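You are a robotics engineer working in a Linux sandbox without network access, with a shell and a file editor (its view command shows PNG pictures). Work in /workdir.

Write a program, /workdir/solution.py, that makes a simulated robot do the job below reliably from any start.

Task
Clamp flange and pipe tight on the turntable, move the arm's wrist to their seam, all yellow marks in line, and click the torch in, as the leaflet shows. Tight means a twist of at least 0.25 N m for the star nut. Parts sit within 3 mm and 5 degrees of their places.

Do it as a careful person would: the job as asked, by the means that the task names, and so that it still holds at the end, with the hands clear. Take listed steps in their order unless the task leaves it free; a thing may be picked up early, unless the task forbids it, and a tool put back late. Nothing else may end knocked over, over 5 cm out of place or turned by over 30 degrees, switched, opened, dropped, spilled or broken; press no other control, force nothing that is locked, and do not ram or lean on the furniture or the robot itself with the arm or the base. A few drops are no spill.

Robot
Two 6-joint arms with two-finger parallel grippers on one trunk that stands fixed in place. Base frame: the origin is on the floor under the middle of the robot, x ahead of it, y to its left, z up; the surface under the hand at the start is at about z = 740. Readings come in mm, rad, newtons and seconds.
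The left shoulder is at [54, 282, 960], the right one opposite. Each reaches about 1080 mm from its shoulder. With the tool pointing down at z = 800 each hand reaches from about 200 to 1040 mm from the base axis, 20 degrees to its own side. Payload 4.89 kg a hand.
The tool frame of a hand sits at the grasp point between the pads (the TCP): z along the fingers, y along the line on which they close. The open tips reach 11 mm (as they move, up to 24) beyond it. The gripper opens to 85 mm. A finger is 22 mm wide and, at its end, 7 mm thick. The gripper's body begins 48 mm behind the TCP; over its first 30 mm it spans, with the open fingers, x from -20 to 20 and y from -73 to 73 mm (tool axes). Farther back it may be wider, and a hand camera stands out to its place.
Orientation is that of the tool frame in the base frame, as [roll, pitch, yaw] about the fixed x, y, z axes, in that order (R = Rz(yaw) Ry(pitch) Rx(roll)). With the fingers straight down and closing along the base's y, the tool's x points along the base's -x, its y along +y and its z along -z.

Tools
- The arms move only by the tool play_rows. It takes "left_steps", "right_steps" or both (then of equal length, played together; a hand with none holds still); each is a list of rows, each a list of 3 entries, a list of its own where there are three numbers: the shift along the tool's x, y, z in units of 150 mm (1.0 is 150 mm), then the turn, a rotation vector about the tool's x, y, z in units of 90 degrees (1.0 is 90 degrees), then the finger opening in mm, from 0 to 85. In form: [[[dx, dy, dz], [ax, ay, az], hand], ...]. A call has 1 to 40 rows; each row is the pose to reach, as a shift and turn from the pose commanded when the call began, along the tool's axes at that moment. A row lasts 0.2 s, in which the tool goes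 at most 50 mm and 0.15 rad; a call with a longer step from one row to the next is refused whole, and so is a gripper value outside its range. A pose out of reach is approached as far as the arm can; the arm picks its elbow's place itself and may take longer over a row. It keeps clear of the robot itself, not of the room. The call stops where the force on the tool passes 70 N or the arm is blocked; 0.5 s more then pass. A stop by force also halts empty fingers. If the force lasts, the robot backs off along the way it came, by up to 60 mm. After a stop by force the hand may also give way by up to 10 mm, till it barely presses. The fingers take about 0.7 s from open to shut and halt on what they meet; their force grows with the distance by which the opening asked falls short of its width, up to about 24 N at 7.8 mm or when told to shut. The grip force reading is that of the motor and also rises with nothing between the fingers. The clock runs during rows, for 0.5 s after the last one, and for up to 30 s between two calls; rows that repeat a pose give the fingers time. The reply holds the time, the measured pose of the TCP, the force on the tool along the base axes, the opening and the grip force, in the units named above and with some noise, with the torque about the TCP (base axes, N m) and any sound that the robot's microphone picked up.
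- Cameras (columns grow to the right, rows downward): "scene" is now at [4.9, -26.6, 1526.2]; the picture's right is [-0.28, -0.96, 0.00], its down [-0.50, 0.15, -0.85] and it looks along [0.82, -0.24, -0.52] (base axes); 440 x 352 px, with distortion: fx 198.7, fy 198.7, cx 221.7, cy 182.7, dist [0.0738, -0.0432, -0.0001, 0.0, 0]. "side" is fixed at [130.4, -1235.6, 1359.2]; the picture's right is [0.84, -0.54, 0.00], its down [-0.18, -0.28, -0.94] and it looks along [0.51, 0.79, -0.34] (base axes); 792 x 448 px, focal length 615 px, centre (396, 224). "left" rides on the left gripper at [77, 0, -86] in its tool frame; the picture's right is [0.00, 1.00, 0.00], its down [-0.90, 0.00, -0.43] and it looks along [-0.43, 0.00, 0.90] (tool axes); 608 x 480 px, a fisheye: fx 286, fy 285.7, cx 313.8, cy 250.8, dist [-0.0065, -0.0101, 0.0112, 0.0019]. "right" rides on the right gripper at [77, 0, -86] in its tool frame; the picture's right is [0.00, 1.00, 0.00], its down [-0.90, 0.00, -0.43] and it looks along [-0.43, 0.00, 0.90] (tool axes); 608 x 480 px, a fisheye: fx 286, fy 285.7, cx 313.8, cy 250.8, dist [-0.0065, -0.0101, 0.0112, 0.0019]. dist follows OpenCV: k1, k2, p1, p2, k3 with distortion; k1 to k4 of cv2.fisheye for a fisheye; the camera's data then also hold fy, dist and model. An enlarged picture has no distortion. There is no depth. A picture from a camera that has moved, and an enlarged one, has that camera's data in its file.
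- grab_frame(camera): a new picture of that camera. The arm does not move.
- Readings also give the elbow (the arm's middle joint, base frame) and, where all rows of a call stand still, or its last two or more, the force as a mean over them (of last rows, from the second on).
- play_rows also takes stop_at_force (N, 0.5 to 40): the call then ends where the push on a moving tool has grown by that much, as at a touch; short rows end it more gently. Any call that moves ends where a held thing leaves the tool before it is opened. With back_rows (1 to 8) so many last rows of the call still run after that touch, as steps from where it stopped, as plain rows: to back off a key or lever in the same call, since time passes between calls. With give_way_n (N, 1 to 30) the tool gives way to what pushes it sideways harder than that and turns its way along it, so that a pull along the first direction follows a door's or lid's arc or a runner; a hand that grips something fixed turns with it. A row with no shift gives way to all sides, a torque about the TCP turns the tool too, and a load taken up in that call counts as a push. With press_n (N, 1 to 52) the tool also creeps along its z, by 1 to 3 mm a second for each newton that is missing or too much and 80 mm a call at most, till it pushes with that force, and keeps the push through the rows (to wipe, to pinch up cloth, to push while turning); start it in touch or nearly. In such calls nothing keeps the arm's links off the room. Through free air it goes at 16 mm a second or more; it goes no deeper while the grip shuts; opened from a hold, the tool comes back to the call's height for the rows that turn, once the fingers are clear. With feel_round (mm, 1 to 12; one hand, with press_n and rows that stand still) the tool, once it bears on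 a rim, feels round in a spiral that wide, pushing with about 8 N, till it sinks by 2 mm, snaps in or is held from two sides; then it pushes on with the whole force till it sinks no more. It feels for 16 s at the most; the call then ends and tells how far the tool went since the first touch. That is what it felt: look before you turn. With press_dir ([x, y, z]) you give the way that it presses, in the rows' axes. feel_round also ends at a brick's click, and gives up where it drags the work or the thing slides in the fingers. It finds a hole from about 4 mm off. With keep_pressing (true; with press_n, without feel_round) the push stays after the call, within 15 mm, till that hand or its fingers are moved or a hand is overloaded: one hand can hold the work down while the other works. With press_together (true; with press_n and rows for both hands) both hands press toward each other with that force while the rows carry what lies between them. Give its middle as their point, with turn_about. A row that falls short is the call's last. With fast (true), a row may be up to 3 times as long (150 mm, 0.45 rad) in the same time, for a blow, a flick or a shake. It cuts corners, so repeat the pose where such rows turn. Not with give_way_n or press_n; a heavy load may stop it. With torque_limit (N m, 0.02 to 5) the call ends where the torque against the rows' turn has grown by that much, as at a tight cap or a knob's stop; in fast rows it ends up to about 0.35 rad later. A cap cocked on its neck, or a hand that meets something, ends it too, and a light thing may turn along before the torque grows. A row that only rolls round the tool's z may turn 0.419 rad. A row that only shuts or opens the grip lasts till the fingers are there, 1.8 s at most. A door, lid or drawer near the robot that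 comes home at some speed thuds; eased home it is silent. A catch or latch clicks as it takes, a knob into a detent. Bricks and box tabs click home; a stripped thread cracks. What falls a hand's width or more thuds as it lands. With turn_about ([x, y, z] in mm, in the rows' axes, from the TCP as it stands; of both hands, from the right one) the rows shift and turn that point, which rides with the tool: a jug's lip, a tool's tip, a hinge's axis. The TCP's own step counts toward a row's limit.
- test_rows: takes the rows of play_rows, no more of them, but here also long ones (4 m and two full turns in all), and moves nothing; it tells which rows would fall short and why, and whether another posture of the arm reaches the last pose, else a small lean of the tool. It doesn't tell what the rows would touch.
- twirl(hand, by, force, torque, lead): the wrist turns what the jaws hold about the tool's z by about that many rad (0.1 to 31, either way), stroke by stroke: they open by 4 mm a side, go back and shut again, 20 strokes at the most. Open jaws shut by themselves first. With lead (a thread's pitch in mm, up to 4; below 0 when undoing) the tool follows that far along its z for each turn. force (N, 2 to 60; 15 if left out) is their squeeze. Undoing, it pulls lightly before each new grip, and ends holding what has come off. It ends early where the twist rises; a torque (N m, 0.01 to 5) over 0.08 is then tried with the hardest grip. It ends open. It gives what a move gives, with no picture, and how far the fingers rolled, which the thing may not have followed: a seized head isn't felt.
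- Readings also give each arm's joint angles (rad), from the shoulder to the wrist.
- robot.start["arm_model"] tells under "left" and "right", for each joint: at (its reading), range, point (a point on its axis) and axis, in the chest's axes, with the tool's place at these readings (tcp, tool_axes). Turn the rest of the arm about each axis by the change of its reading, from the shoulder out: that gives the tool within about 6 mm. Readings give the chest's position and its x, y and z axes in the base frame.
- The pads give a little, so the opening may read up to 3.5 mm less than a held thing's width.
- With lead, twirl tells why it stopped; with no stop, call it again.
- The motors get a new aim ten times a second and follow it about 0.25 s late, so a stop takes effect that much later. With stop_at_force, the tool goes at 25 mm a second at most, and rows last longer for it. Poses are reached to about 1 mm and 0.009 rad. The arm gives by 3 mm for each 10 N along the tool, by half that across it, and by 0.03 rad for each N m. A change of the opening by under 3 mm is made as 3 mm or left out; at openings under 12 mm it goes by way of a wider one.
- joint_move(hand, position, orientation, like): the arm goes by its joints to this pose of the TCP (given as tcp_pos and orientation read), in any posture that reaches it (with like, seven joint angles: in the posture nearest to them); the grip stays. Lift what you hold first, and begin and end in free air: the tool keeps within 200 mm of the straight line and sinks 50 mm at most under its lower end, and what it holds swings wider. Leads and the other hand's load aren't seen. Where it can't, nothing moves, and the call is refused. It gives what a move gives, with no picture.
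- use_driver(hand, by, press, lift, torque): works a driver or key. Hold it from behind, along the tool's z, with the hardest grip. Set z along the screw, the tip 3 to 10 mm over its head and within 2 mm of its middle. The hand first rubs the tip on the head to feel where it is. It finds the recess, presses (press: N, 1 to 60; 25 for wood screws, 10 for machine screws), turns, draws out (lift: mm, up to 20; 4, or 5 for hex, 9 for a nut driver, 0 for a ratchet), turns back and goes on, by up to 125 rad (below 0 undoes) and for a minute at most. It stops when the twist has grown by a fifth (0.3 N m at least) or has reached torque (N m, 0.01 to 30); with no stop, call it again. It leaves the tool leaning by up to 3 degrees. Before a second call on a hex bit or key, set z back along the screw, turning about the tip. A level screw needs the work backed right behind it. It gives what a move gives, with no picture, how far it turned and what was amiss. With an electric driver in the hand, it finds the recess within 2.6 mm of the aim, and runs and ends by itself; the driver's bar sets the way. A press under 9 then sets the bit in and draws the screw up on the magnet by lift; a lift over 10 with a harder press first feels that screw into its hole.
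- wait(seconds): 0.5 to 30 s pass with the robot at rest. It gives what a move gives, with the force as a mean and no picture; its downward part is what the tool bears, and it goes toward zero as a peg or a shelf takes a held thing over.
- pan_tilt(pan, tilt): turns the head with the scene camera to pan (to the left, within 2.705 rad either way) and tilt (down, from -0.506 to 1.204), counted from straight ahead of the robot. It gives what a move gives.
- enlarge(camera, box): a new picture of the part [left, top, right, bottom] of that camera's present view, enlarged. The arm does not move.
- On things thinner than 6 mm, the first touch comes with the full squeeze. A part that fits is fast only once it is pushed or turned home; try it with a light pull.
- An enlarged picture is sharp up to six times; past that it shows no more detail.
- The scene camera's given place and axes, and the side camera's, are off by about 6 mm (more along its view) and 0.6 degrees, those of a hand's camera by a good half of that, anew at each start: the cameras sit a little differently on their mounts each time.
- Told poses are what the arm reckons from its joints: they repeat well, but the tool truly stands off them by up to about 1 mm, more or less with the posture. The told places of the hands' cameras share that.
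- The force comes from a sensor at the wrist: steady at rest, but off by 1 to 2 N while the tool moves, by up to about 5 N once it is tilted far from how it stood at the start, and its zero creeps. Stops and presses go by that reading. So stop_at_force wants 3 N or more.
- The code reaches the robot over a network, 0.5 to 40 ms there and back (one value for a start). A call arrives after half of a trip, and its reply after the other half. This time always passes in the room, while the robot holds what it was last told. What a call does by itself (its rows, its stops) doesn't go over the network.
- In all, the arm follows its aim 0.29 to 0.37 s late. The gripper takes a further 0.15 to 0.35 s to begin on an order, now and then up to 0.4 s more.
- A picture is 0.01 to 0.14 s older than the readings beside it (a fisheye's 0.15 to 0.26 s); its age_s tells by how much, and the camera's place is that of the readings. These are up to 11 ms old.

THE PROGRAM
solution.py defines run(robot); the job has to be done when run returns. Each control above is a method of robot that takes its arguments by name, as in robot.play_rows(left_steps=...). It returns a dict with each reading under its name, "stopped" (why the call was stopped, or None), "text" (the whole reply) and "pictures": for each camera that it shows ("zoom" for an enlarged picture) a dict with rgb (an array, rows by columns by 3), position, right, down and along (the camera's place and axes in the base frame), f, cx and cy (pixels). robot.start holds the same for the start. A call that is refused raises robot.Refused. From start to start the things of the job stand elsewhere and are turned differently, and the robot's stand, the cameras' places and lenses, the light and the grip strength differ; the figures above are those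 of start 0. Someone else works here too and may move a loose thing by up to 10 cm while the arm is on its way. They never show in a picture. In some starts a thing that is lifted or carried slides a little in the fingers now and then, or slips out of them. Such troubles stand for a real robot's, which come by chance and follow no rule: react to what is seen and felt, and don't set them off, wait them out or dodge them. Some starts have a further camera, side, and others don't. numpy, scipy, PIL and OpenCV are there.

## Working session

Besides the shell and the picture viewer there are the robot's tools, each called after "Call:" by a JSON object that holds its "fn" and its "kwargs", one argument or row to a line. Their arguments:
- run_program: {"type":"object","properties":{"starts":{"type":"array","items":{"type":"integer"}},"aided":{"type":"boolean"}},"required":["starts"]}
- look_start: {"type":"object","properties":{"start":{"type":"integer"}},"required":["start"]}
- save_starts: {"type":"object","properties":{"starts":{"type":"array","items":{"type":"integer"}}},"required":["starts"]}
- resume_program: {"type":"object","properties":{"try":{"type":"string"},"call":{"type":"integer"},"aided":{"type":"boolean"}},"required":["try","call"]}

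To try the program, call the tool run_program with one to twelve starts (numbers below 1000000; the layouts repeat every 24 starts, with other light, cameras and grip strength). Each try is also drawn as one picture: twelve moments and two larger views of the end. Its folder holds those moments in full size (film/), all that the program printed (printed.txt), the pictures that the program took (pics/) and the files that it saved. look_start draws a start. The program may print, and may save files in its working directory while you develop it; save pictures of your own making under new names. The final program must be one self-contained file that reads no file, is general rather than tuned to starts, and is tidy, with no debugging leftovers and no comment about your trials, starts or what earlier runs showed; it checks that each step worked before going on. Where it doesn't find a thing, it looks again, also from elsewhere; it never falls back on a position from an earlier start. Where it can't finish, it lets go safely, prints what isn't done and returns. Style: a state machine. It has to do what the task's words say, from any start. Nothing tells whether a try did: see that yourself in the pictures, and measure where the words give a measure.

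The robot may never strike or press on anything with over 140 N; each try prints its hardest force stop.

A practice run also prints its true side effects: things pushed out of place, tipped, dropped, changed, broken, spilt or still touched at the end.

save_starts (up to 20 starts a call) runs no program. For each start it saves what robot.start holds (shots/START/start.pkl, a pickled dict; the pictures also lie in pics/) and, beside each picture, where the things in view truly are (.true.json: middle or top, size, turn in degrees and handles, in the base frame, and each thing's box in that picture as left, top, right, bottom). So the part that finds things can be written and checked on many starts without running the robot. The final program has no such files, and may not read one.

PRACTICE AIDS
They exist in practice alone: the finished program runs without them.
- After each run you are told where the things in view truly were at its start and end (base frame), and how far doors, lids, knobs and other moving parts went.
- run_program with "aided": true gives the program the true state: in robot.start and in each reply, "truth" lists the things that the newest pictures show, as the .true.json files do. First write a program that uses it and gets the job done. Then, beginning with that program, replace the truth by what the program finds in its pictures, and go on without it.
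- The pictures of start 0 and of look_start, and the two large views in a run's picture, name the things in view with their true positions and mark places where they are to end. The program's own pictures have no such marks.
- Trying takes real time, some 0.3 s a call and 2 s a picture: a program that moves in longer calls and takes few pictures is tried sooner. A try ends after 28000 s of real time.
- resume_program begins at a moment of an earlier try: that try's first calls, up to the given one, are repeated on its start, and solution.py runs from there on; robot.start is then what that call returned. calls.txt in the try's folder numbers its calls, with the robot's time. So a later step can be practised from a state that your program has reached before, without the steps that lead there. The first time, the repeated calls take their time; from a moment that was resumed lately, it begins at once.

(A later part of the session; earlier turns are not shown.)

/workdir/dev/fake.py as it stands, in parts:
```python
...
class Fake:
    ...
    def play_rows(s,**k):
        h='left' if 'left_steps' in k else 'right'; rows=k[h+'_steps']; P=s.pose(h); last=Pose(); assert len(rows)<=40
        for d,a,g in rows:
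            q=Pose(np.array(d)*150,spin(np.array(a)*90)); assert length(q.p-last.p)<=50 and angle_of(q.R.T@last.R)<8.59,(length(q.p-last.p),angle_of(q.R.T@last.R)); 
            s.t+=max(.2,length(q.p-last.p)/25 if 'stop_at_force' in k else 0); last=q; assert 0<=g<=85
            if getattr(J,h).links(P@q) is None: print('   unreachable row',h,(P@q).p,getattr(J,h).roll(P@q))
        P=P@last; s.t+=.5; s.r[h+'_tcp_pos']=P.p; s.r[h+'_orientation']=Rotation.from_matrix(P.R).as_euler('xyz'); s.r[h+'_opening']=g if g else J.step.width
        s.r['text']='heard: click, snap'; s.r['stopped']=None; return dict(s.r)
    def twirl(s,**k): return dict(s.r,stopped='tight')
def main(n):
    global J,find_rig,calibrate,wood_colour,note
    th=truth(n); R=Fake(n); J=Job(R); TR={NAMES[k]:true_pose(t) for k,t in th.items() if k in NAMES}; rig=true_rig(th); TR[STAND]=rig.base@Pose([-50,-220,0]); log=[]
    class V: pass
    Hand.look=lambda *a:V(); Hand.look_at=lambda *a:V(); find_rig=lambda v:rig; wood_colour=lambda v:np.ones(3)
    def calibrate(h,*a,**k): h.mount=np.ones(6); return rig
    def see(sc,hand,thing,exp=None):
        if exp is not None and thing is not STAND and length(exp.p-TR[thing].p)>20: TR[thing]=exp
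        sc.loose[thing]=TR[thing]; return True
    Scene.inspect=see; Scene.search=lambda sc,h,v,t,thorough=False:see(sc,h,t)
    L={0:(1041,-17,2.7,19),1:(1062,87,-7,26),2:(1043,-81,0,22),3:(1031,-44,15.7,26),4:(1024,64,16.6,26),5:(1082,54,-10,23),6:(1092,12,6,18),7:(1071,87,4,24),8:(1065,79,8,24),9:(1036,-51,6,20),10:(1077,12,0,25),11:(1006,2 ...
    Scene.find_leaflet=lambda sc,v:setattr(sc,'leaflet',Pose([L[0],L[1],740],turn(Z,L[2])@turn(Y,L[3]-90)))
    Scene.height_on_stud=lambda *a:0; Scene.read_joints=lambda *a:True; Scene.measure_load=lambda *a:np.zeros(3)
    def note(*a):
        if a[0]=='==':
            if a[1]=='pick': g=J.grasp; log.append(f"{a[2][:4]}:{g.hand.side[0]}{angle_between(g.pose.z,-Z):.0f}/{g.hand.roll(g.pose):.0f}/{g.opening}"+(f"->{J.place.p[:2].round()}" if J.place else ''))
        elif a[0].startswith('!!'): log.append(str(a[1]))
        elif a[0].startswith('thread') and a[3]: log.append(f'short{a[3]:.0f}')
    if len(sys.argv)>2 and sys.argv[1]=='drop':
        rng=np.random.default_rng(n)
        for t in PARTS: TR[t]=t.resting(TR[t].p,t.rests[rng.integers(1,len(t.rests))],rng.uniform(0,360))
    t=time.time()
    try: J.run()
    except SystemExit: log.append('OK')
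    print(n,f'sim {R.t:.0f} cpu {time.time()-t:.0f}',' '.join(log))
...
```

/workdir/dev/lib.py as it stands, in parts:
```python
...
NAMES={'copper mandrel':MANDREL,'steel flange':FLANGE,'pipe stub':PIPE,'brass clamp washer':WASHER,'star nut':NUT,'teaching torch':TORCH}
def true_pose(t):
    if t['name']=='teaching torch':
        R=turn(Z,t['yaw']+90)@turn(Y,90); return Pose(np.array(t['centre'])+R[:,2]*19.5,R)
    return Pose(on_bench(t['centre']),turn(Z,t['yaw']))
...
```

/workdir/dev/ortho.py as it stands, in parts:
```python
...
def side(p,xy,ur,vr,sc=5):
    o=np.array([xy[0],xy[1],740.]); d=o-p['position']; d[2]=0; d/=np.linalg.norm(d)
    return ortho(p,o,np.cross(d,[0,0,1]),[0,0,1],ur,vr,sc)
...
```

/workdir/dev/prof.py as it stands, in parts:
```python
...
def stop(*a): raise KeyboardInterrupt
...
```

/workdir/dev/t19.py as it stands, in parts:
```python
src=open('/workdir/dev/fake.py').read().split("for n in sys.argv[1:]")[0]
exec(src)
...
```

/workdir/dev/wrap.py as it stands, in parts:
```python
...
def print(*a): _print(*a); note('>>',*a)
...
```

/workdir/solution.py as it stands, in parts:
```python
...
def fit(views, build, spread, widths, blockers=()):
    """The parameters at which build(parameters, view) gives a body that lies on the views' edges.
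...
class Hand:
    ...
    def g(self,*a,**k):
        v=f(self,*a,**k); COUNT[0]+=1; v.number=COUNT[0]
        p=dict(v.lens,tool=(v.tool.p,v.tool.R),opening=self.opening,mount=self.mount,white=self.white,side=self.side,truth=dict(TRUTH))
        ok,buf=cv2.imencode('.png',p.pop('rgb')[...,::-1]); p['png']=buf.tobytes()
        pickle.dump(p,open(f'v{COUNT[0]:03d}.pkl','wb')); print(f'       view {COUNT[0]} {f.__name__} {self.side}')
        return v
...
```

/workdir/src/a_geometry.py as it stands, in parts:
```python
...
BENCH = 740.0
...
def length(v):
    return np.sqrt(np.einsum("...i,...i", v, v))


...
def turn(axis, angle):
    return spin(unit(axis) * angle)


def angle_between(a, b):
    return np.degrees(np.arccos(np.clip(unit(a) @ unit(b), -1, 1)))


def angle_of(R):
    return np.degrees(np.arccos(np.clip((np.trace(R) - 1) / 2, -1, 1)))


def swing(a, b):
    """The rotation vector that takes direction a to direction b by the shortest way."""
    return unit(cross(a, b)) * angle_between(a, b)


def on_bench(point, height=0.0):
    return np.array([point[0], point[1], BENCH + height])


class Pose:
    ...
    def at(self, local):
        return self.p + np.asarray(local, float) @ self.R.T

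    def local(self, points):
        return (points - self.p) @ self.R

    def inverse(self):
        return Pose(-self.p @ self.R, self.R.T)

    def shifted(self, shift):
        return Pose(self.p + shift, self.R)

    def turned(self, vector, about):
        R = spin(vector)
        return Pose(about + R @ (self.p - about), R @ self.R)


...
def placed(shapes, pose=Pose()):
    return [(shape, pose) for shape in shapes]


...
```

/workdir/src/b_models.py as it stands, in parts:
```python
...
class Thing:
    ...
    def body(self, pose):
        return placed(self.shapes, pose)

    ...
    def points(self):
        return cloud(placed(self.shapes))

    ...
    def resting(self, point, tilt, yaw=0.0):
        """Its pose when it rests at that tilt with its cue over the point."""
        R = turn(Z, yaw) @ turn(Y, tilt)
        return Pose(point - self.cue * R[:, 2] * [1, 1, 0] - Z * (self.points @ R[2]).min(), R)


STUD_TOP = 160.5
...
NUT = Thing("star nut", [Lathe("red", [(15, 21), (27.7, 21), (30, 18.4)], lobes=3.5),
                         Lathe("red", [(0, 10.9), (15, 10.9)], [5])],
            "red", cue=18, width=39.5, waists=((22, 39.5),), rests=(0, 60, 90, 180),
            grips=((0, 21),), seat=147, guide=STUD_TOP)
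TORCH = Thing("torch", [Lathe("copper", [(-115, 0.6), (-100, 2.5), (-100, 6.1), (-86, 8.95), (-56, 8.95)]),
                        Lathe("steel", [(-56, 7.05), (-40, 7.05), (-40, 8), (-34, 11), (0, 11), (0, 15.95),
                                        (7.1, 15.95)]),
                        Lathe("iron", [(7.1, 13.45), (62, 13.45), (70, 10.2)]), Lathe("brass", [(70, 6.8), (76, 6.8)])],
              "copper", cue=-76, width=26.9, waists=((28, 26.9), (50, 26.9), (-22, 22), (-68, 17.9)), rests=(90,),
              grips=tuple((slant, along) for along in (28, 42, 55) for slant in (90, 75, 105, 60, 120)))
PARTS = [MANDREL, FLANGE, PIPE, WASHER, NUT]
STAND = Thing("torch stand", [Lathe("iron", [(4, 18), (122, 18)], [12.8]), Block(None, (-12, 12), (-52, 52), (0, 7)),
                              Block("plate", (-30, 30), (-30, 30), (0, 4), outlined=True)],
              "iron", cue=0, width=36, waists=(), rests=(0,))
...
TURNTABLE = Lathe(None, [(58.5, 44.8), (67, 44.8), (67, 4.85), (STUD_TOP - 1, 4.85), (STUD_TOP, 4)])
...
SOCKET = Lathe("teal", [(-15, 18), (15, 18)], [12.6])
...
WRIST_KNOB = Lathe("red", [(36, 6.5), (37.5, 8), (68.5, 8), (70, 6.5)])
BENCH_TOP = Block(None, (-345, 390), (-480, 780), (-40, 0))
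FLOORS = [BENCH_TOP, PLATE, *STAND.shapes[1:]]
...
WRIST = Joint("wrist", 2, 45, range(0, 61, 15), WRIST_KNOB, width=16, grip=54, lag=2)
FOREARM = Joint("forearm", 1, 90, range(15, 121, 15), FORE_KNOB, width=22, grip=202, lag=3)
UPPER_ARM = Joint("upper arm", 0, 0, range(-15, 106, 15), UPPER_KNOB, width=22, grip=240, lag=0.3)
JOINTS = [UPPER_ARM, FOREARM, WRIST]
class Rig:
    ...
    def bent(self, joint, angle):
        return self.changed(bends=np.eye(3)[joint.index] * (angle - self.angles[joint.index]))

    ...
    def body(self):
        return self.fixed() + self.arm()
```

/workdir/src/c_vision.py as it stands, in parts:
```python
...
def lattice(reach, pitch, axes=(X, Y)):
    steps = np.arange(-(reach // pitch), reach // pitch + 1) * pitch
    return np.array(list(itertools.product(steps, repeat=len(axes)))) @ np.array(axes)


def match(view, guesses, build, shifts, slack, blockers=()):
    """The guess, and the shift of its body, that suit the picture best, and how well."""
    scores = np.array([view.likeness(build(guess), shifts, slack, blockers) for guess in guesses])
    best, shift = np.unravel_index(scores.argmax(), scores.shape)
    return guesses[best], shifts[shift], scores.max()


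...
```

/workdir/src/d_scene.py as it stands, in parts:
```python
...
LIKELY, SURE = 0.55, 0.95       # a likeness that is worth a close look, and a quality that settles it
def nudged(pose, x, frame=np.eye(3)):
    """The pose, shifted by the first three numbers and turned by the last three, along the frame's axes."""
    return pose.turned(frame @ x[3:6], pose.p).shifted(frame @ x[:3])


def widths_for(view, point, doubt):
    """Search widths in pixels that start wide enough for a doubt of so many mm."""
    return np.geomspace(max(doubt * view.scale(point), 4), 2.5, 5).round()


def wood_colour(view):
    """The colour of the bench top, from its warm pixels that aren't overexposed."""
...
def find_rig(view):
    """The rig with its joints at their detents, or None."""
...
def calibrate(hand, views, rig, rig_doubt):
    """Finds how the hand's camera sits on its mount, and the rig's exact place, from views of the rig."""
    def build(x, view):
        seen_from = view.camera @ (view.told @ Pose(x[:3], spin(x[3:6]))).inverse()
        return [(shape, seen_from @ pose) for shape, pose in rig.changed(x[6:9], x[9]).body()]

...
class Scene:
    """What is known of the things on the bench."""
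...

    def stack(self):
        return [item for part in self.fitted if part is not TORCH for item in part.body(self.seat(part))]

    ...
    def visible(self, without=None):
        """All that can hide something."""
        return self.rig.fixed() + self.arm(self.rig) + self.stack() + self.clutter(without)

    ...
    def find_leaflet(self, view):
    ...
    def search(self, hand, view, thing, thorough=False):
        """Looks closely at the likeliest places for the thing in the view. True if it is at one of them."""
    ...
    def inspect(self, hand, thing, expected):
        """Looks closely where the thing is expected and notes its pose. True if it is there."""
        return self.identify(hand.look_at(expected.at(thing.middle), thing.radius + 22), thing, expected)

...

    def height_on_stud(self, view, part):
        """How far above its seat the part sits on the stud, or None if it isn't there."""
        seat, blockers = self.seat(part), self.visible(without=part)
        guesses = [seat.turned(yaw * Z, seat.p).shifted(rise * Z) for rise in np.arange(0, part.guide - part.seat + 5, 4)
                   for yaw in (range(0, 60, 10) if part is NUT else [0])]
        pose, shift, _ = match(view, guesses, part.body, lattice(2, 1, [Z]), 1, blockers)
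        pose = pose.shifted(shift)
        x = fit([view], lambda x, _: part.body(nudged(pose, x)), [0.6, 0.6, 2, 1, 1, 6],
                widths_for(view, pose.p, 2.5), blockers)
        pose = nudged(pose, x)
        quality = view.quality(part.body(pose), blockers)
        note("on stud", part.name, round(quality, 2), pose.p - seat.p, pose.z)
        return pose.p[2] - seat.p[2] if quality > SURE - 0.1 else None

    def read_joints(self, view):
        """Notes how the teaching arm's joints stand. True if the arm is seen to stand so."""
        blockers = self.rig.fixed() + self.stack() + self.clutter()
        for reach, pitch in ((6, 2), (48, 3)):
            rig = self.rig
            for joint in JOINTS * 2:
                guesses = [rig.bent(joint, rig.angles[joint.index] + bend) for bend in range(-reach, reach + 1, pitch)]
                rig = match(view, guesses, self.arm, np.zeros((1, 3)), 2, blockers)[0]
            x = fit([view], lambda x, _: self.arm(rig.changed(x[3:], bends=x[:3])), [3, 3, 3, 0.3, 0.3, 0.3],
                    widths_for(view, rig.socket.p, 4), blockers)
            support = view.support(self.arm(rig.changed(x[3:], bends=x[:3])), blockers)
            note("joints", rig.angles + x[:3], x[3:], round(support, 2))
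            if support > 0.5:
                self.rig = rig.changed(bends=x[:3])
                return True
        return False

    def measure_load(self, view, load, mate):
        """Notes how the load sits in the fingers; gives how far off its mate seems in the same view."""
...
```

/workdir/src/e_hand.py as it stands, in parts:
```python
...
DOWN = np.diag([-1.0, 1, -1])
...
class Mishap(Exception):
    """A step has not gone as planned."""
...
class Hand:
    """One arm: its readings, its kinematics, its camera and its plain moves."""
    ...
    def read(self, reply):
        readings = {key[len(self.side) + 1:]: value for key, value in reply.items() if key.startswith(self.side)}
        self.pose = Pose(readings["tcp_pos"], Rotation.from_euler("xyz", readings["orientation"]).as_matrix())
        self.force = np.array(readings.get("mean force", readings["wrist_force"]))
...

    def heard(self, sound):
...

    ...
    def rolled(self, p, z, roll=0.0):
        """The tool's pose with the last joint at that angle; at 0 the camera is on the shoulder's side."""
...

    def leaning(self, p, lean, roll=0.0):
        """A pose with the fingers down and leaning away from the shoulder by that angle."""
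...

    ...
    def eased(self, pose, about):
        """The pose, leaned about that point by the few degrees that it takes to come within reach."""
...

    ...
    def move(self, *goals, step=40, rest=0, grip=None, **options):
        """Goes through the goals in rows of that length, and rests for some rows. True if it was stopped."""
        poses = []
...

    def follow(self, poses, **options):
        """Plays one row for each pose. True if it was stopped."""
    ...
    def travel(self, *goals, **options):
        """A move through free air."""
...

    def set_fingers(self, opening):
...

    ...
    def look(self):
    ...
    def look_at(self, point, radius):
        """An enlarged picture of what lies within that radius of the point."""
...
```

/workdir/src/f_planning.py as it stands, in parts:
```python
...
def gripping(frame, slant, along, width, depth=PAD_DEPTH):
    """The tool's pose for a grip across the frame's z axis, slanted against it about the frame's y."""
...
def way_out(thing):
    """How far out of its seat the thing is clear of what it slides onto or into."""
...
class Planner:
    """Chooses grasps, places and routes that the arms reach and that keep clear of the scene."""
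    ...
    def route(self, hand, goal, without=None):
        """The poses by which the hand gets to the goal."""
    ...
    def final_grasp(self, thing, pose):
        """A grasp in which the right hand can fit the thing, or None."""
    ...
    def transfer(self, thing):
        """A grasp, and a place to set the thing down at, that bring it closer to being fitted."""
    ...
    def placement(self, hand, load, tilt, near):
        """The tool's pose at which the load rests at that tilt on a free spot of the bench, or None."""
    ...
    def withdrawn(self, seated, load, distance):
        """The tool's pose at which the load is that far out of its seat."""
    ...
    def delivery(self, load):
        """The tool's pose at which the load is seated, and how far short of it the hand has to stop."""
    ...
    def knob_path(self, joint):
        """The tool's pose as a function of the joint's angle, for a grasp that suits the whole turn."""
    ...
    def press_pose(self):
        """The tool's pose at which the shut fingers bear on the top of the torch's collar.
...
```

```bash
cd /workdir && python - <<'EOF'
def sub(f,a,b,n=1):
    s=open(f).read(); assert s.count(a)>=1,(f,a); open(f,'w').write(s.replace(a,b) if n==0 else s.replace(a,b,n))
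sub('src/b_models.py','''BENCH_TOP = Block''','''COLLAR_TOP = np.array([-8.0, 27.9])     # of the torch in the socket: ahead of and above the wrist's axis
BENCH_TOP = Block''')
s=open('src/d_scene.py').read()
a=s.index('    def height_on_stud'); b=s.index('    def read_joints')
s=s[:a]+'''    def find_at_seat(self, view, thing):
        """Notes the thing's pose if it is on the stud or in the socket, whether home or not. True if it is."""
        seat, blockers = self.seat(thing), self.visible(without=thing)
        guesses = [seat.turned(yaw * seat.z, seat.p).shifted(gap * seat.z)
                   for gap in np.arange(0, thing.guide - thing.seat + 5, 4)
                   for yaw in (range(0, 60, 10) if thing is NUT else [0])]
        pose, shift, _ = match(view, guesses, thing.body, lattice(2, 1, [seat.z]), 1, blockers)
        pose = pose.shifted(shift)
        x = fit([view], lambda x, _: thing.body(nudged(pose, x, seat.R)), [0.6, 0.6, 2, 1, 1, 6],
                widths_for(view, pose.p, 2.5), blockers)
        pose = nudged(pose, x, seat.R)
        quality = view.quality(thing.body(pose), blockers)
        note("at seat", thing.name, round(quality, 2), seat.local(pose.p), np.round(pose.z, 3).tolist())
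        self.loose.pop(thing, None)
        if quality > SURE - 0.1:
            self.loose[thing] = pose
        return thing in self.loose

'''+s[b:]
s=s.replace('''    def stack(self):''','''    def gap(self, thing, pose):
        """How far out of its seat the thing is at that pose; infinite if it isn't on the way in."""
        offset = self.seat(thing).local(pose.p)
        return offset[2] if length(offset[:2]) < 12 and offset[2] > -5 else np.inf

    def stack(self):''')
open('src/d_scene.py','w').write(s)
sub('src/b_models.py','rests=(90,),\n','rests=(90,),\n              guide=60,')
sub('src/b_models.py','guide=60,              grips','guide=60, grips')
EOF
cat > src/g_job.py <<'EOF'
# ---------------------------------------------------------------------------- the job

NUT_TORQUE = 0.4        # N m
THREAD_PITCH = 1.5
JOINT_SLACK = 1.5       # how far from its mark a joint may be seen to stand
MOST_ATTEMPTS = 14      # at any one step


class Job:
    """The state machine. Each state is a method that returns the next one, or None at the end."""

    def __init__(self, robot):
        self.robot = robot
        self.right, self.left = Hand(robot, "right"), Hand(robot, "left")
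        self.scene = self.planner = None
        self.step = None            # the thing or joint that is being worked on
        self.grasp = self.place = None
        self.attempts = collections.Counter()
        self.fastened = set()       # the nut once it is tight, the torch once it has clicked

    def run(self):
        state = self.survey
        while state:
            note("==", state.__name__, self.step and self.step.name, state)
            try:
                state = state()
            except (Mishap, self.robot.Refused) as mishap:
                note("!! mishap", mishap)
                self.attempts[self.step] += 1
                if state == self.finish:
                    break
                state = self.recover if self.scene and self.attempts[self.step] <= MOST_ATTEMPTS else self.finish
        if undone := self.undone():
            print("Not done:", ", ".join(step.name for step in undone))

    def undone(self):
        """The leaflet's steps that are still to do, in their order."""
        steps = [*PARTS, WRIST, FOREARM, UPPER_ARM, TORCH]
        if not self.scene:
            return steps
        return [step for step in steps if not (abs(self.scene.rig.angles[step.index] - step.goal) < JOINT_SLACK
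                                               if step in JOINTS else step in self.scene.fitted)]

    # helpers

    def park(self, hand):
        goal = hand.leaning(on_bench([500, -450 * hand.inward], 380), 0)
        if length(hand.aim.p - goal.p) > 20:
            hand.travel(*(self.planner.route(hand, goal) if self.planner else [goal]))

    def go(self, hand, goal, grip=None):
        """Takes the hand to the goal by a free route, with the other hand out of the way."""
        self.park(self.left if hand is self.right else self.right)
        hand.grip = hand.grip if grip is None else grip
        hand.travel(*self.planner.route(hand, goal), step=30 if hand.load else 45)

    def lookout(self, x, y, height=390, lean=20):
        """A pose from which a hand's camera overlooks the bench ahead of that point of the rig."""
        return Pose(on_bench(self.scene.rig.base.at([x, y, 0]), height), turn(Y, -lean) @ DOWN)

    def overlook(self, hand, pose):
        self.go(hand, pose, grip=85)
        view = hand.look()
        if not hand.mount.any():
            hand.white = view.white = wood_colour(view)
            calibrate(hand, [view], self.scene.rig, rig_doubt=0.1)
            note("calibrated", hand.side, hand.mount.round(2).tolist())
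        return view

    @staticmethod
    def shut_on(hand, width, name):
        hand.set_fingers(0)
        if abs(hand.opening - width) > 5:
            raise Mishap(f"the fingers didn't close on the {name}")

    def lift(self, hand):
        """Lifts the load off the bench, or draws it off the stud or out of the socket."""
        thing = hand.load.thing
        gap, axis = self.scene.gap(thing, hand.aim @ hand.load.pose), self.scene.seat(thing).z
        if gap < way_out(thing) - 2:
            hand.travel(self.planner.withdrawn(hand.aim, hand.load, way_out(thing) - gap), step=10, stop_at_force=20)
        elif hand.aim.p[2] < BENCH + HOVER + 20:
            hand.travel(hand.aim.shifted(HOVER * Z), step=20)

    def line_up(self, mate):
        """Holds the load on the axis of its seat. Gives the tool's seated pose and how far short to stop."""
        hand, load = self.right, self.right.load
        seat, out = self.scene.seat(load.thing), way_out(load.thing)
        for _ in range(4):
            if not (delivery := self.planner.delivery(load)):
                raise Mishap(f"the {load.thing.name} can't be fitted in this grip")
            self.go(hand, self.planner.withdrawn(delivery[0], load, out))
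            before = load.pose
            middle = (hand.pose @ before).at([0, 0, load.thing.points[:, 2].min() / 2 + 5])
            offset = self.scene.measure_load(hand.look_at(middle, load.thing.radius * 0.7 + 26), load, mate)
            if length(load.pose.p - before.p) < 4 and angle_between(load.pose.z, before.z) < 5:
                break
        held = hand.pose @ load.pose
        seated = hand.pose.turned(swing(held.z, seat.z), held.p).shifted(seat.p + offset - held.p)
        hand.travel(*(self.planner.withdrawn(seated, load, out + k) for k in (4, -6)), step=10)
        return seated, delivery[1]

    def look_at_arm(self):
        hand, rig = self.right, self.scene.rig
        middle = (rig.socket.p + rig.fore.at(200 * Z)) / 2
        if not self.scene.read_joints(hand.look_at(middle, 110)):
            for y in (0, 160, -120):
                if self.scene.read_joints(self.overlook(hand, self.lookout(-260, y, height=340, lean=25))):
                    return
            raise Mishap("the teaching arm isn't to be seen")

    # states: finding things

    def survey(self):
        """Finds the rig, and from three more views of it its exact place and the camera's."""
        hand = self.right
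        self.park(self.left)
        for y in (-420, -150, -620, 50):
            hand.travel(hand.leaning(on_bench([650, y], 400), 20), grip=85)
            view = hand.look()
            hand.white = view.white = wood_colour(view)
            if rig := find_rig(view):
                break
        else:
            return self.finish
        self.scene = Scene(rig)
        self.planner = Planner(self.scene, self.right, self.left)
        self.scene.search(hand, view, STAND)
        views, above = [view], hand.leaning(rig.stud.at(Z * 270), 20)
        for roll in (-60, 0, 60):
            self.go(hand, hand.rolled(rig.stud.at(110 * Z) - 170 * above.z, above.z, roll))
            views += [hand.look(), hand.look_at(rig.stud.at(100 * Z), 85)]
        rig = calibrate(hand, views[:1] + views[1::2], rig, rig_doubt=8)
        self.scene.rig = calibrate(hand, views, rig, rig_doubt=3)
        note("calibrated", hand.mount.round(2).tolist(), self.scene.rig.base.p.round(2).tolist(), self.scene.rig.base.x.round(4).tolist())
        return self.take_stock

    def take_stock(self):
        """Finds the leaflet and the parts."""
        for hand, y in ((self.right, 240), (self.left, 480)):
            view = self.overlook(hand, self.lookout(-280, y))
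            if not self.scene.leaflet:
                self.scene.find_leaflet(view)
            for part in PARTS:
                if part not in self.scene.loose:
                    self.scene.search(hand, view, part)
            if self.scene.leaflet and all(part in self.scene.loose for part in PARTS):
                break
        return self.next_step

    def next_step(self):
        if not (undone := self.undone()):
            return self.finish
        step = self.step = undone[0]
        self.attempts[step] += 1
        if self.attempts[step] > MOST_ATTEMPTS:
            return self.finish
        if step in JOINTS:
            return self.turn_joint
        if step not in self.scene.loose:
            return self.find
        gap = self.scene.gap(step, self.scene.loose[step])
        if step is NUT and gap < 15:
            return self.regrip_nut
        return self.click_in if step is TORCH and gap < 4 else self.approach

    def find(self):
        """Looks for the thing from one place after another, and at last at its seat."""
        thing, right, left = self.step, self.right, self.left
        lookouts = [(right, -280, 240), (left, -280, 480), (right, -280, -120), (right, -170, 60), (right, -170, -260)]
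        if thing is TORCH:
            lookouts = [lookouts[k] for k in (2, 4, 3, 0, 1)]
        for hand, x, y in lookouts:
            view = self.overlook(hand, self.lookout(x, y))
            if thing is TORCH and STAND in self.scene.loose:
                self.scene.inspect(hand, STAND, self.scene.loose[STAND])
            if self.scene.search(hand, view, thing, thorough=True):
                return self.approach
        self.attempts[thing] += 3
        return self.check_seat

    # states: taking things

    def approach(self):
        """Brings a hand over the thing and makes sure that it still lies there."""
        thing, looked = self.step, None
        for _ in range(5):
            self.grasp, self.place = self.planner.final_grasp(thing, self.scene.loose[thing]), None
            if not self.grasp:
                self.grasp, self.place = self.planner.transfer(thing)
            hand, hover = self.grasp.hand, self.grasp.pose.shifted(HOVER * Z)
            if looked is hand and length(hover.p - hand.aim.p) < 12 and angle_of(hover.R.T @ hand.aim.R) < 16:
                hand.travel(hover, grip=self.grasp.opening)
                return self.pick
            if not hand.mount.any():
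                self.overlook(hand, self.lookout(-280, 480))
            self.go(hand, hover, grip=self.grasp.opening)
            expected, looked = self.scene.loose.pop(thing), hand
            if self.scene.gap(thing, expected) < np.inf:
                found = self.scene.find_at_seat(hand.look_at(expected.at(thing.middle), thing.radius + 22), thing)
            else:
                found = self.scene.inspect(hand, thing, expected) or self.scene.search(hand, hand.look(), thing)
            if not found:
                break
        return self.next_step

    def pick(self):
        grasp, thing = self.grasp, self.step
        hand = grasp.hand
        self.scene.loose.pop(thing)
        hand.move(grasp.pose, step=10, stop_at_force=6)
        if length(hand.pose.p - grasp.pose.p) > 4:
            raise Mishap(f"the fingers met something on their way to the {thing.name}")
        grasp.load.pose = hand.pose.inverse() @ grasp.pose @ grasp.load.pose
        self.shut_on(hand, grasp.load.width, thing.name)
        hand.load = grasp.load
        self.lift(hand)
        return self.set_down if self.place else self.insert if thing is TORCH else self.thread

    def set_down(self):
        """Sets the thing down where the right hand can take it anew."""
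        hand = self.grasp.hand
        load = hand.load
        self.go(hand, self.place.shifted(HOVER * Z))
        hand.travel(self.place.shifted(22 * Z), step=20)
        hand.move(self.place.shifted(-4 * Z), step=4, stop_at_force=4)
        self.scene.loose[load.thing] = (self.place @ load.pose).shifted((hand.pose.p - self.place.p) * [1, 1, 0])
        hand.set_fingers(min(load.width + 18, 85))
        hand.travel(self.place.shifted(HOVER * Z), step=25)
        return self.next_step

    # states: the turntable

    def thread(self):
        """Slides the part down the stud onto its seat."""
        hand, part, load = self.right, self.step, self.right.load
        mate = placed([TURNTABLE], self.scene.rig.stud) + self.scene.stack()
        for attempt in range(4):
            seated, short = self.line_up(mate)
            rest = STUD_TOP - 4.5 - part.seat if part is NUT else short
            bottom = self.planner.withdrawn(seated, load, short or rest - 3)
            hand.move(bottom, step=5, stop_at_force=7)
            if attempt and hand.pose.p[2] - seated.p[2] > rest + 3:
                hand.move(hand.aim, rest=2, press_n=10, feel_round=3, press_dir=(hand.aim.R.T @ -Z).tolist())
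                hand.move(bottom.shifted((hand.aim.p - bottom.p) * [1, 1, 0]), step=5, stop_at_force=7)
            note("thread: above seat", round(hand.pose.p[2] - seated.p[2], 1), "short", short, "side", (hand.pose.p - seated.p)[:2])
            if hand.pose.p[2] - seated.p[2] < rest + 3:
                if part is NUT:
                    return self.tighten
                hand.set_fingers(min(part.width + 16, 85))
                hand.travel(seated.shifted(way_out(part) * Z), step=25)
                return self.check_seat
            self.lift(hand)
        raise Mishap(f"the {part.name} doesn't go onto the stud")

    def regrip_nut(self):
        """Brings the open fingers round the nut that sits on the stud."""
        hand, nut = self.right, self.scene.loose[NUT]
        tool = hand.rolled(gripping(nut, *NUT.grips[0], NUT.width).p, -Z)
        self.go(hand, hand.eased(tool.shifted(40 * Z), nut.p), grip=62)
        if hand.move(hand.eased(tool, nut.p), step=10, stop_at_force=6):
            raise Mishap("the fingers met something on their way to the star nut")
        return self.tighten

    def tighten(self):
        hand = self.right
        hand.load = None
        for _ in range(4):
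            hand.read(self.robot.twirl(hand=hand.side, by=25, force=20, torque=NUT_TORQUE, lead=THREAD_PITCH))
            note(hand.reply["text"])
            hand.aim, hand.grip = hand.pose, round(hand.opening)
            if hand.reply["stopped"]:
                self.fastened.add(NUT)
                break
        hand.travel(hand.eased(hand.aim.shifted(45 * Z), hand.aim.p), step=25)
        return self.check_seat

    def check_seat(self):
        """Sees whether the thing is home."""
        hand, thing = self.right, self.step
        seat = self.scene.seat(thing)
        lookout = hand.leaning(on_bench(seat.p, 265 if thing is TORCH else 215), 20)
        if length(hand.aim.p - lookout.p) > 70 or hand.opening < 40:
            self.go(hand, lookout, grip=85)
        if self.scene.find_at_seat(hand.look_at(seat.at(thing.middle), thing.radius + 30), thing):
            if self.scene.gap(thing, self.scene.loose[thing]) < 2.5 and (thing in self.fastened or thing in PARTS[:-1]):
                del self.scene.loose[thing]
                self.scene.fitted.append(thing)
        if thing is TORCH:
            self.look_at_arm()
        return self.next_step

    # states: the teaching arm

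    def turn_joint(self):
        """Turns the joint by its knob until it clicks in at its mark."""
        hand, joint = self.right, self.step
        tool, start = self.planner.knob_path(joint), self.scene.rig.angles[joint.index]
        way = np.sign(joint.goal - start)
        self.go(hand, tool(start).shifted(-HOVER * tool(start).z), grip=joint.width + 22)
        if hand.move(tool(start), step=10, stop_at_force=8):
            raise Mishap(f"the fingers met something on their way to the {joint.name}'s knob")
        self.shut_on(hand, joint.width, "knob")
        if len(angles := np.arange(start, joint.goal - 5 * way, 3 * way)) > 1:
            hand.follow([tool(angle) for angle in angles[1:]], stop_at_force=30)
        for beyond in np.arange(4) + joint.lag:
            hand.move(tool(joint.goal + way * beyond), step=3, rest=1, stop_at_force=30)
            if hand.heard("click"):
                break
        self.scene.rig = self.scene.rig.bent(joint, joint.goal)
        hand.move(tool(joint.goal), step=3)
        hand.set_fingers(joint.width + 22)
        hand.travel(tool(joint.goal).shifted(-HOVER * hand.aim.z), step=25)
        self.look_at_arm()
        return self.next_step

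    def insert(self):
        """Slides the torch into the socket as far as it goes freely."""
        hand, load, socket = self.right, self.right.load, self.scene.rig.socket
        for _ in range(3):
            seated, _ = self.line_up(placed([SOCKET], socket))
            hand.move(seated, step=5, stop_at_force=4)
            note("insert: gap", self.scene.gap(TORCH, hand.pose @ load.pose))
            if self.scene.gap(TORCH, hand.pose @ load.pose) < 5:
                hand.set_fingers(load.width + 16)
                self.scene.loose[TORCH] = self.scene.seat(TORCH)
                hand.travel(hand.aim.shifted(-HOVER * hand.aim.z), step=25)
                return self.check_seat
            self.lift(hand)
        raise Mishap("the torch doesn't go into the socket")

    def click_in(self):
        """Pushes on the torch's collar until it snaps home."""
        hand, tool = self.right, self.planner.press_pose()
        self.go(hand, tool.shifted(30 * Z), grip=0)
        hand.move(tool.shifted(-4 * Z), step=3, stop_at_force=4)
        for force in (16, 20, 24, 28, 32, 36):
            hand.move(hand.aim, rest=4, press_n=force)
            note(hand.look_at(self.scene.rig.socket.p, 60))
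            if hand.heard("snap"):
                self.fastened.add(TORCH)
                break
        hand.travel(tool.shifted(30 * Z), step=10)
        return self.check_seat

    # states: trouble, and the end

    def recover(self):
        """Frees the hands after a mishap."""
        for hand in (self.right, self.left):
            if load := hand.load:
                self.lift(hand)
                places = (self.planner.placement(hand, load, tilt, hand.aim.p) for tilt in load.thing.rests)
                self.place = next(filter(None, places), None)
                return self.set_down if self.place else self.finish
            if hand.aim.p[2] < BENCH + 300:
                hand.set_fingers(max(hand.grip, min(hand.opening + 20, 85)))
                hand.move(hand.aim.shifted(-40 * hand.aim.z), step=15, stop_at_force=15)
        if self.step in (*JOINTS, TORCH):
            self.look_at_arm()
        if self.step in (*PARTS, TORCH) and self.step not in self.scene.loose:
            if length(self.right.aim.p - self.scene.seat(self.step).p) < 220:
                return self.check_seat
        return self.next_step

    def finish(self):
        """Lowers whatever is still held until it stands on something, and takes the hands clear."""
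        for hand in (self.right, self.left):
            if load := hand.load:
                hand.move(hand.aim.shifted((BENCH - hand.aim.p[2]) * Z), step=5, stop_at_force=5)
                hand.set_fingers(min(load.width + 18, 85))
                hand.travel(hand.aim.shifted(HOVER * Z), step=25)
            self.park(hand)


def run(robot):
    Job(robot).run()
EOF
python - <<'EOF'
s=open('/workdir/dev/fake.py').read()
s=s.replace("TR={NAMES[k]:true_pose(t) for k,t in th.items() if k in NAMES};","TR={NAMES[k]:true_pose(t) for k,t in th.items() if k in NAMES}; TR[TORCH]=torch_pose(n,th);")
s=s.replace("def main(n):","""def torch_pose(n,th):
    P=Pose(*pickle.load(open('/workdir/dev/torches.pkl','rb'))[n]); az={0:45,1:-135,3:-100,13:-90,16:60,17:20}.get(n)
    if 'flip' in sys.argv: az=(np.degrees(np.arctan2(P.z[1],P.z[0])) if az is None else az)+180
    if az is None: return P
    c=np.array(th['teaching torch']['centre']); p=TORCH.resting(on_bench(c),90,az); return p.shifted((c-p.at(TORCH.middle))*[1,1,0])
def main(n):""")
s=s.replace("Scene.height_on_stud=lambda *a:0;","Scene.find_at_seat=lambda sc,v,t:sc.loose.__setitem__(t,sc.seat(t)) or True;")
s=s.replace("J.step.width","(J.step.width if J.step in JOINTS else J.grasp.load.width)")
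s=s.replace("        elif a[0].startswith('!!')","        elif not isinstance(a[0],str): pass\n        elif a[0].startswith('!!')")
s=s.replace("def twirl(s,**k): return dict(s.r,stopped='tight')","def twirl(s,**k): return dict(s.r,stopped='tight')")
s=s.replace("{g.opening}\"","{g.opening}\"+(f'@{g.load.pose.inverse().p[2]:.0f}' if J.step is TORCH else '')")
open('/workdir/dev/fake.py','w').write(s)
EOF
(OMP_NUM_THREADS=1 timeout 500 python -u dev/fake.py 0 2 4 6 8 10 12 14 16 18 > my/f0.txt 2>&1 &) ; OMP_NUM_THREADS=1 timeout 500 python -u dev/fake.py 1 3 5 7 9 11 13 15 17 19 > my/f1.txt 2>&1; sleep 20; cat my/f0.txt my/f1.txt | cut -c1-420
```

```text
0 sim 221 cpu 2 mand:r25/-2/49 short8 flan:r25/3/80 short12 pipe:r12/4/56 wash:l25/-6/62->[810.  33.] wash:r12/7/62 star:r25/10/62->[707. 168.] star:r0/3/62 torc:r8/-55/49@28
2 sim 181 cpu 2 mand:r25/4/49 short8 flan:r25/2/80 short12 pipe:r12/-3/56 wash:r12/-2/62 star:r0/-3/62 torc:r16/-31/49@28
4 sim 184 cpu 2 mand:r25/-3/49 short8 flan:r25/0/80 short12 pipe:r25/0/56 wash:r12/-1/62 star:r0/-5/62 torc:r0/-86/49@28
6 sim 204 cpu 2 mand:r25/-2/49 short8 flan:r25/8/80 short12 pipe:r12/6/56 wash:r25/1/62 star:r0/8/62 torc:r15/-1/49@31->[ 736. -470.] torc:r0/135/49@28
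8 sim 231 cpu 4 mand:r25/7/49 short8 flan:r25/-4/80 short12 pipe:r38/6/56->[755.  92.] pipe:r12/-3/56 wash:r12/3/62 star:l25/4/62->[756.  95.] star:r0/-2/62 torc:r17/35/44@-26->[ 830. -424.] torc:r17/69/49@32
10 sim 210 cpu 2 mand:r25/-0/49 short8 flan:r25/-6/80 short12 pipe:r12/-5/56 wash:r12/4/62 star:l25/-3/62->[812.  32.] star:r0/7/62 torc:r17/130/49@59
12 sim 197 cpu 2 mand:r25/-4/49 short8 flan:r25/45/80 short12 pipe:r12/7/56 wash:r12/3/62 star:r25/-1/62->[777.  68.] star:r0/-5/62 torc:r0/70/49@28
14 sim 204 cpu 2 mand:r25/9/49 short8 flan:r25/-2/80 short12 pipe:r38/-3/56->[705. 167.] pipe:r12/4/56 wash:r12/10/62 star:r0/1/62 torc:r0/-166/49@28
16 sim 197 cpu 2 mand:r25/4/49 short8 flan:r25/53/80 short12 pipe:r12/2/56 wash:r38/29/62->[808.  26.] wash:r12/-8/62 star:r0/7/62 torc:r16/-71/49@28
18 sim 209 cpu 2 mand:r25/9/49 short8 flan:r25/1/80 short12 pipe:r12/3/56 wash:r12/4/62 star:l0/-11/62->[780.  65.] star:r0/10/62 torc:r0/121/49@28
1 sim 200 cpu 2 mand:r25/10/49 short8 flan:r25/9/80 short12 pipe:r25/-43/56 wash:r12/-4/62 star:r25/3/62->[777.  63.] star:r0/-5/62 torc:r15/107/49@46
3 sim 202 cpu 4 mand:r25/-2/49 short8 flan:r25/5/80 short12 pipe:r12/11/56 wash:r12/2/62 star:r0/8/62 torc:r16/-102/44@-22->[ 782. -593.] torc:r0/123/49@28
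Not done: torch
5 sim 165 cpu 5 mand:r25/-2/49 short8 flan:r25/8/80 short12 pipe:r12/6/56 wash:r12/8/62 star:r0/14/62 torc:r15/-77/49@45 there is no free way for the right hand there is no free way for the right hand there is no free way for the right hand there is no free way for the right hand there is no free way for the right hand there is no free way for the right hand there is no free way for the right hand there is no free wa
7 sim 190 cpu 2 mand:r25/7/49 short8 flan:r25/-12/80 short12 pipe:r25/1/56 wash:r12/7/62 star:r0/7/62 torc:r16/-164/49@42
   unreachable row right [ 791.5  -225.33  929.61] 32.596029952426775
   unreachable row right [ 776.5  -212.14  928.66] 32.22371969736778
   unreachable row right [ 761.5  -198.94  927.71] 31.851409442308643
   unreachable row right [ 761.5  -198.94  927.71] 31.851409442276793
   unreachable row right [ 751.5  -190.15  927.08] 31.497397276091878
   unreachable row right [ 741.5  -181.35  926.45] 31.14338510993876
   unreachable row right [ 731.5  -172.55  925.82] 30.78937294378554
   unreachable row right [ 731.5  -172.55  925.82] 30.789372943754753
   unreachable row right [ 721.5  -163.76  925.18] 30.290784168798222
   unreachable row right [ 711.5  -154.96  924.55] 29.79219539387233
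   unreachable row right [ 701.5  -146.16  923.92] 29.293606618946253
   unreachable row right [ 701.5  -146.16  923.92] 29.293606618916936
   unreachable row right [ 691.5  -137.37  923.29] 28.541078748249745
   unreachable row right [ 681.5  -128.57  922.66] 27.788550877611467
   unreachable row right [ 671.5  -119.77  922.03] 27.03602300697277
   unreachable row right [ 671.5  -119.77  922.03] 27.036023006945722
   unreachable row right [ 661.5  -110.98  921.4 ] 25.77585853956777
   unreachable row right [ 651.5  -102.18  920.76] 24.515694072216025
   unreachable row right [641.5  -93.38 920.13] 23.255529604862982
   unreachable row right [641.5  -93.38 920.13] 23.255529604839634
   unreachable row right [631.5  -84.59 919.5 ] 20.75313110183483
   unreachable row right [621.5  -75.79 918.87] 18.250732598850536
   unreachable row right [611.5  -66.99 918.24] 15.748334095861294
   unreachable row right [611.5  -66.99 918.24] 15.74833409584551
   unreachable row right [601.5  -58.2  917.61] 9.031726844584266
   unreachable row right [591.5  -49.4  916.97] 2.3151195933248747
   unreachable row right [581.5  -40.6  916.34] -4.401487657967874
   unreachable row right [581.5  -40.6  916.34] -4.401487657963531
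   unreachable row right [571.5  -31.81 915.71] -24.90133615696027
   unreachable row right [561.5  -23.01 915.08] -45.40118465606457
   unreachable row right [551.5  -14.21 914.45] -65.90103315523896
Not done: torch
9 sim 208 cpu 16 mand:r25/4/49 short8 flan:r25/3/80 short12 pipe:r25/9/56 wash:r25/5/62 star:l25/5/62->[777.  67.] star:r0/10/62 torc:r31/54/41@19 there is no free way for the right hand there is no free way for the right hand there is no free way for the right hand there is no free way for the right hand there is no free way for the right hand there is no free way for the right hand there is no free way for the righ
11 sim 182 cpu 2 mand:r25/11/49 short8 flan:r25/-1/80 short12 pipe:r12/4/56 wash:r12/3/62 star:r0/3/62 torc:r0/-45/49@28
13 sim 219 cpu 2 mand:r25/9/49 short8 flan:r25/6/80 short12 pipe:l12/-7/56->[778.  81.] pipe:r12/-4/56 wash:r25/-9/62 star:r25/10/62->[777.  78.] star:r0/-4/62 torc:r16/84/49@55
15 sim 222 cpu 2 mand:r38/-11/49->[740.  97.] mand:r25/-2/49 short8 flan:r25/-3/80 short12 pipe:l12/-4/56->[743. 100.] pipe:r12/-2/56 wash:r12/-1/62 star:r0/4/62 torc:r8/16/49@28
17 sim 210 cpu 2 mand:r25/-3/49 short8 flan:r25/-1/80 short12 pipe:r12/6/56 wash:r12/1/62 star:l0/-8/62->[780.  65.] star:r0/10/62 torc:r17/-32/49@24
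19 sim 185 cpu 2 mand:r25/40/49 short8 flan:r25/8/80 short12 pipe:r12/11/56 wash:r12/3/62 star:r0/7/62 torc:r0/86/49@28
```

```bash
cd /workdir && cat > dev/wrap.py <<'EOF'
# ---- development wrapper: logging, saving of pictures and of the job's state
import pickle, time, io, base64, traceback
np.set_printoptions(precision=1,suppress=True,linewidth=200)
COUNT=[0]; CALLS=[0]; RESUME=None; STOP=None
_LOG=open('log.txt','w',buffering=1); _print=print
def _shared():
    d={k:v for k,v in globals().items() if isinstance(v,(Thing,Joint,Lathe,Block))}
    for k,v in list(d.items()):
        if isinstance(v,Thing): d.update({f'{k}.{i}':s for i,s in enumerate(v.shapes)})
    return d
class _P(pickle.Pickler):
    def persistent_id(s,o):
        if isinstance(o,_Robot): return 'robot'
        if isinstance(o,type) and o.__name__ in ('Job','Hand','Scene','Planner','Pose','Rig','Load','Grasp'): return 'class.'+o.__name__
        if isinstance(o,np.ndarray) and o.ndim==3 and o.shape[0]>100: return 'rgb'
        return s.ids.get(id(o))
def _dump(job):
    b=io.BytesIO(); p=_P(b); p.ids={id(v):k for k,v in _shared().items()}; p.dump(job); return b.getvalue()
def _load(data,robot):
    u=type('U',(pickle.Unpickler,),{'persistent_load':lambda s,k: robot if k=='robot' else np.zeros((480,608,3),np.uint8) if k=='rgb' else globals()[k[6:]] if k.startswith('class.') else _shared()[k]})(io.BytesIO(data))
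    return u.load()
def note(*a):
    if a[0]=='==':
        job=a[3].__self__; a=(*a[:3],f'call {CALLS[0]}')
        if job.scene: open(f's{CALLS[0]:03d}_{a[1]}.pkl','wb').write(_dump(job))
        if STOP and STOP(job,a[1]): raise SystemExit
    _print(*a,file=_LOG)
def print(*a): _print(*a); note('>>',*a)
class _Robot:
    def __init__(s,r): s._r=r; s.start=r.start; s.Refused=r.Refused
    def __getattr__(s,k):
        def f(**kw):
            r=getattr(s._r,k)(**kw); CALLS[0]+=1; return r
        return f
def _log(h,tag):
    r=h.reply; extra=[l for l in r['text'].split('\n') if not l.startswith(('left','right_','right joints','right mean','chest','head','time_s','stops so far'))]
    note(f"{CALLS[0]:3d} {r['time_s']:6.1f} {h.side[0]}",h.pose.p-Z*740,'z',np.round(h.pose.z,2).tolist(),'q6 %.0f'%h.roll(h.pose),'F',h.force,'T',np.round(h.torque,2).tolist(),'op',h.opening,' '.join(extra)[:300])
_read=Hand.read
def _r(self,reply):
    _read(self,reply); _log(self,'')
Hand.read=_r
def _saver(f):
    def g(self,*a,**k):
        v=f(self,*a,**k); COUNT[0]=CALLS[0]
        p=dict(v.lens,tool=(v.tool.p,v.tool.R),opening=self.opening,mount=self.mount,white=self.white,side=self.side)
        ok,buf=cv2.imencode('.png',p.pop('rgb')[...,::-1]); p['png']=buf.tobytes()
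        pickle.dump(p,open(f'v{COUNT[0]:03d}.pkl','wb')); note(f'       view {COUNT[0]} {f.__name__} {self.side}')
        return v
    return g
Hand.look=_saver(Hand.look); Hand.look_at=_saver(Hand.look_at)
def run(robot):
    robot=_Robot(robot)
    try:
        if RESUME:
            CALLS[0]=RESUME[0]; job=_load(base64.b64decode(RESUME[2]),robot); job.survey=getattr(job,RESUME[1])
        else: job=Job(robot)
        job.run()
        _print('end: attempts',{k and k.name:v for k,v in job.attempts.items() if v>1})
    except SystemExit: _print('stopped')
    except Exception: note(traceback.format_exc()); raise
EOF
cat > dev/build.py <<'EOF'
# python dev/build.py [state-file] [extra.py]
import sys,glob,base64,os
s=''.join(open(f).read() for f in sorted(glob.glob('/workdir/src/[a-z]_*.py')))+open('/workdir/dev/wrap.py').read()
for a in sys.argv[1:]:
    if a.endswith('.pkl'):
        n=os.path.basename(a)[1:-4].split('_',1); s+=f'\nRESUME=({int(n[0])},{n[1]!r},{base64.b64encode(open(a,"rb").read())!r})\n'
    else: s+='\n'+open(a).read()
open('/workdir/solution.py','w').write(s); compile(s,'s','exec')
EOF
python dev/build.py
```

```text
(no output)
```

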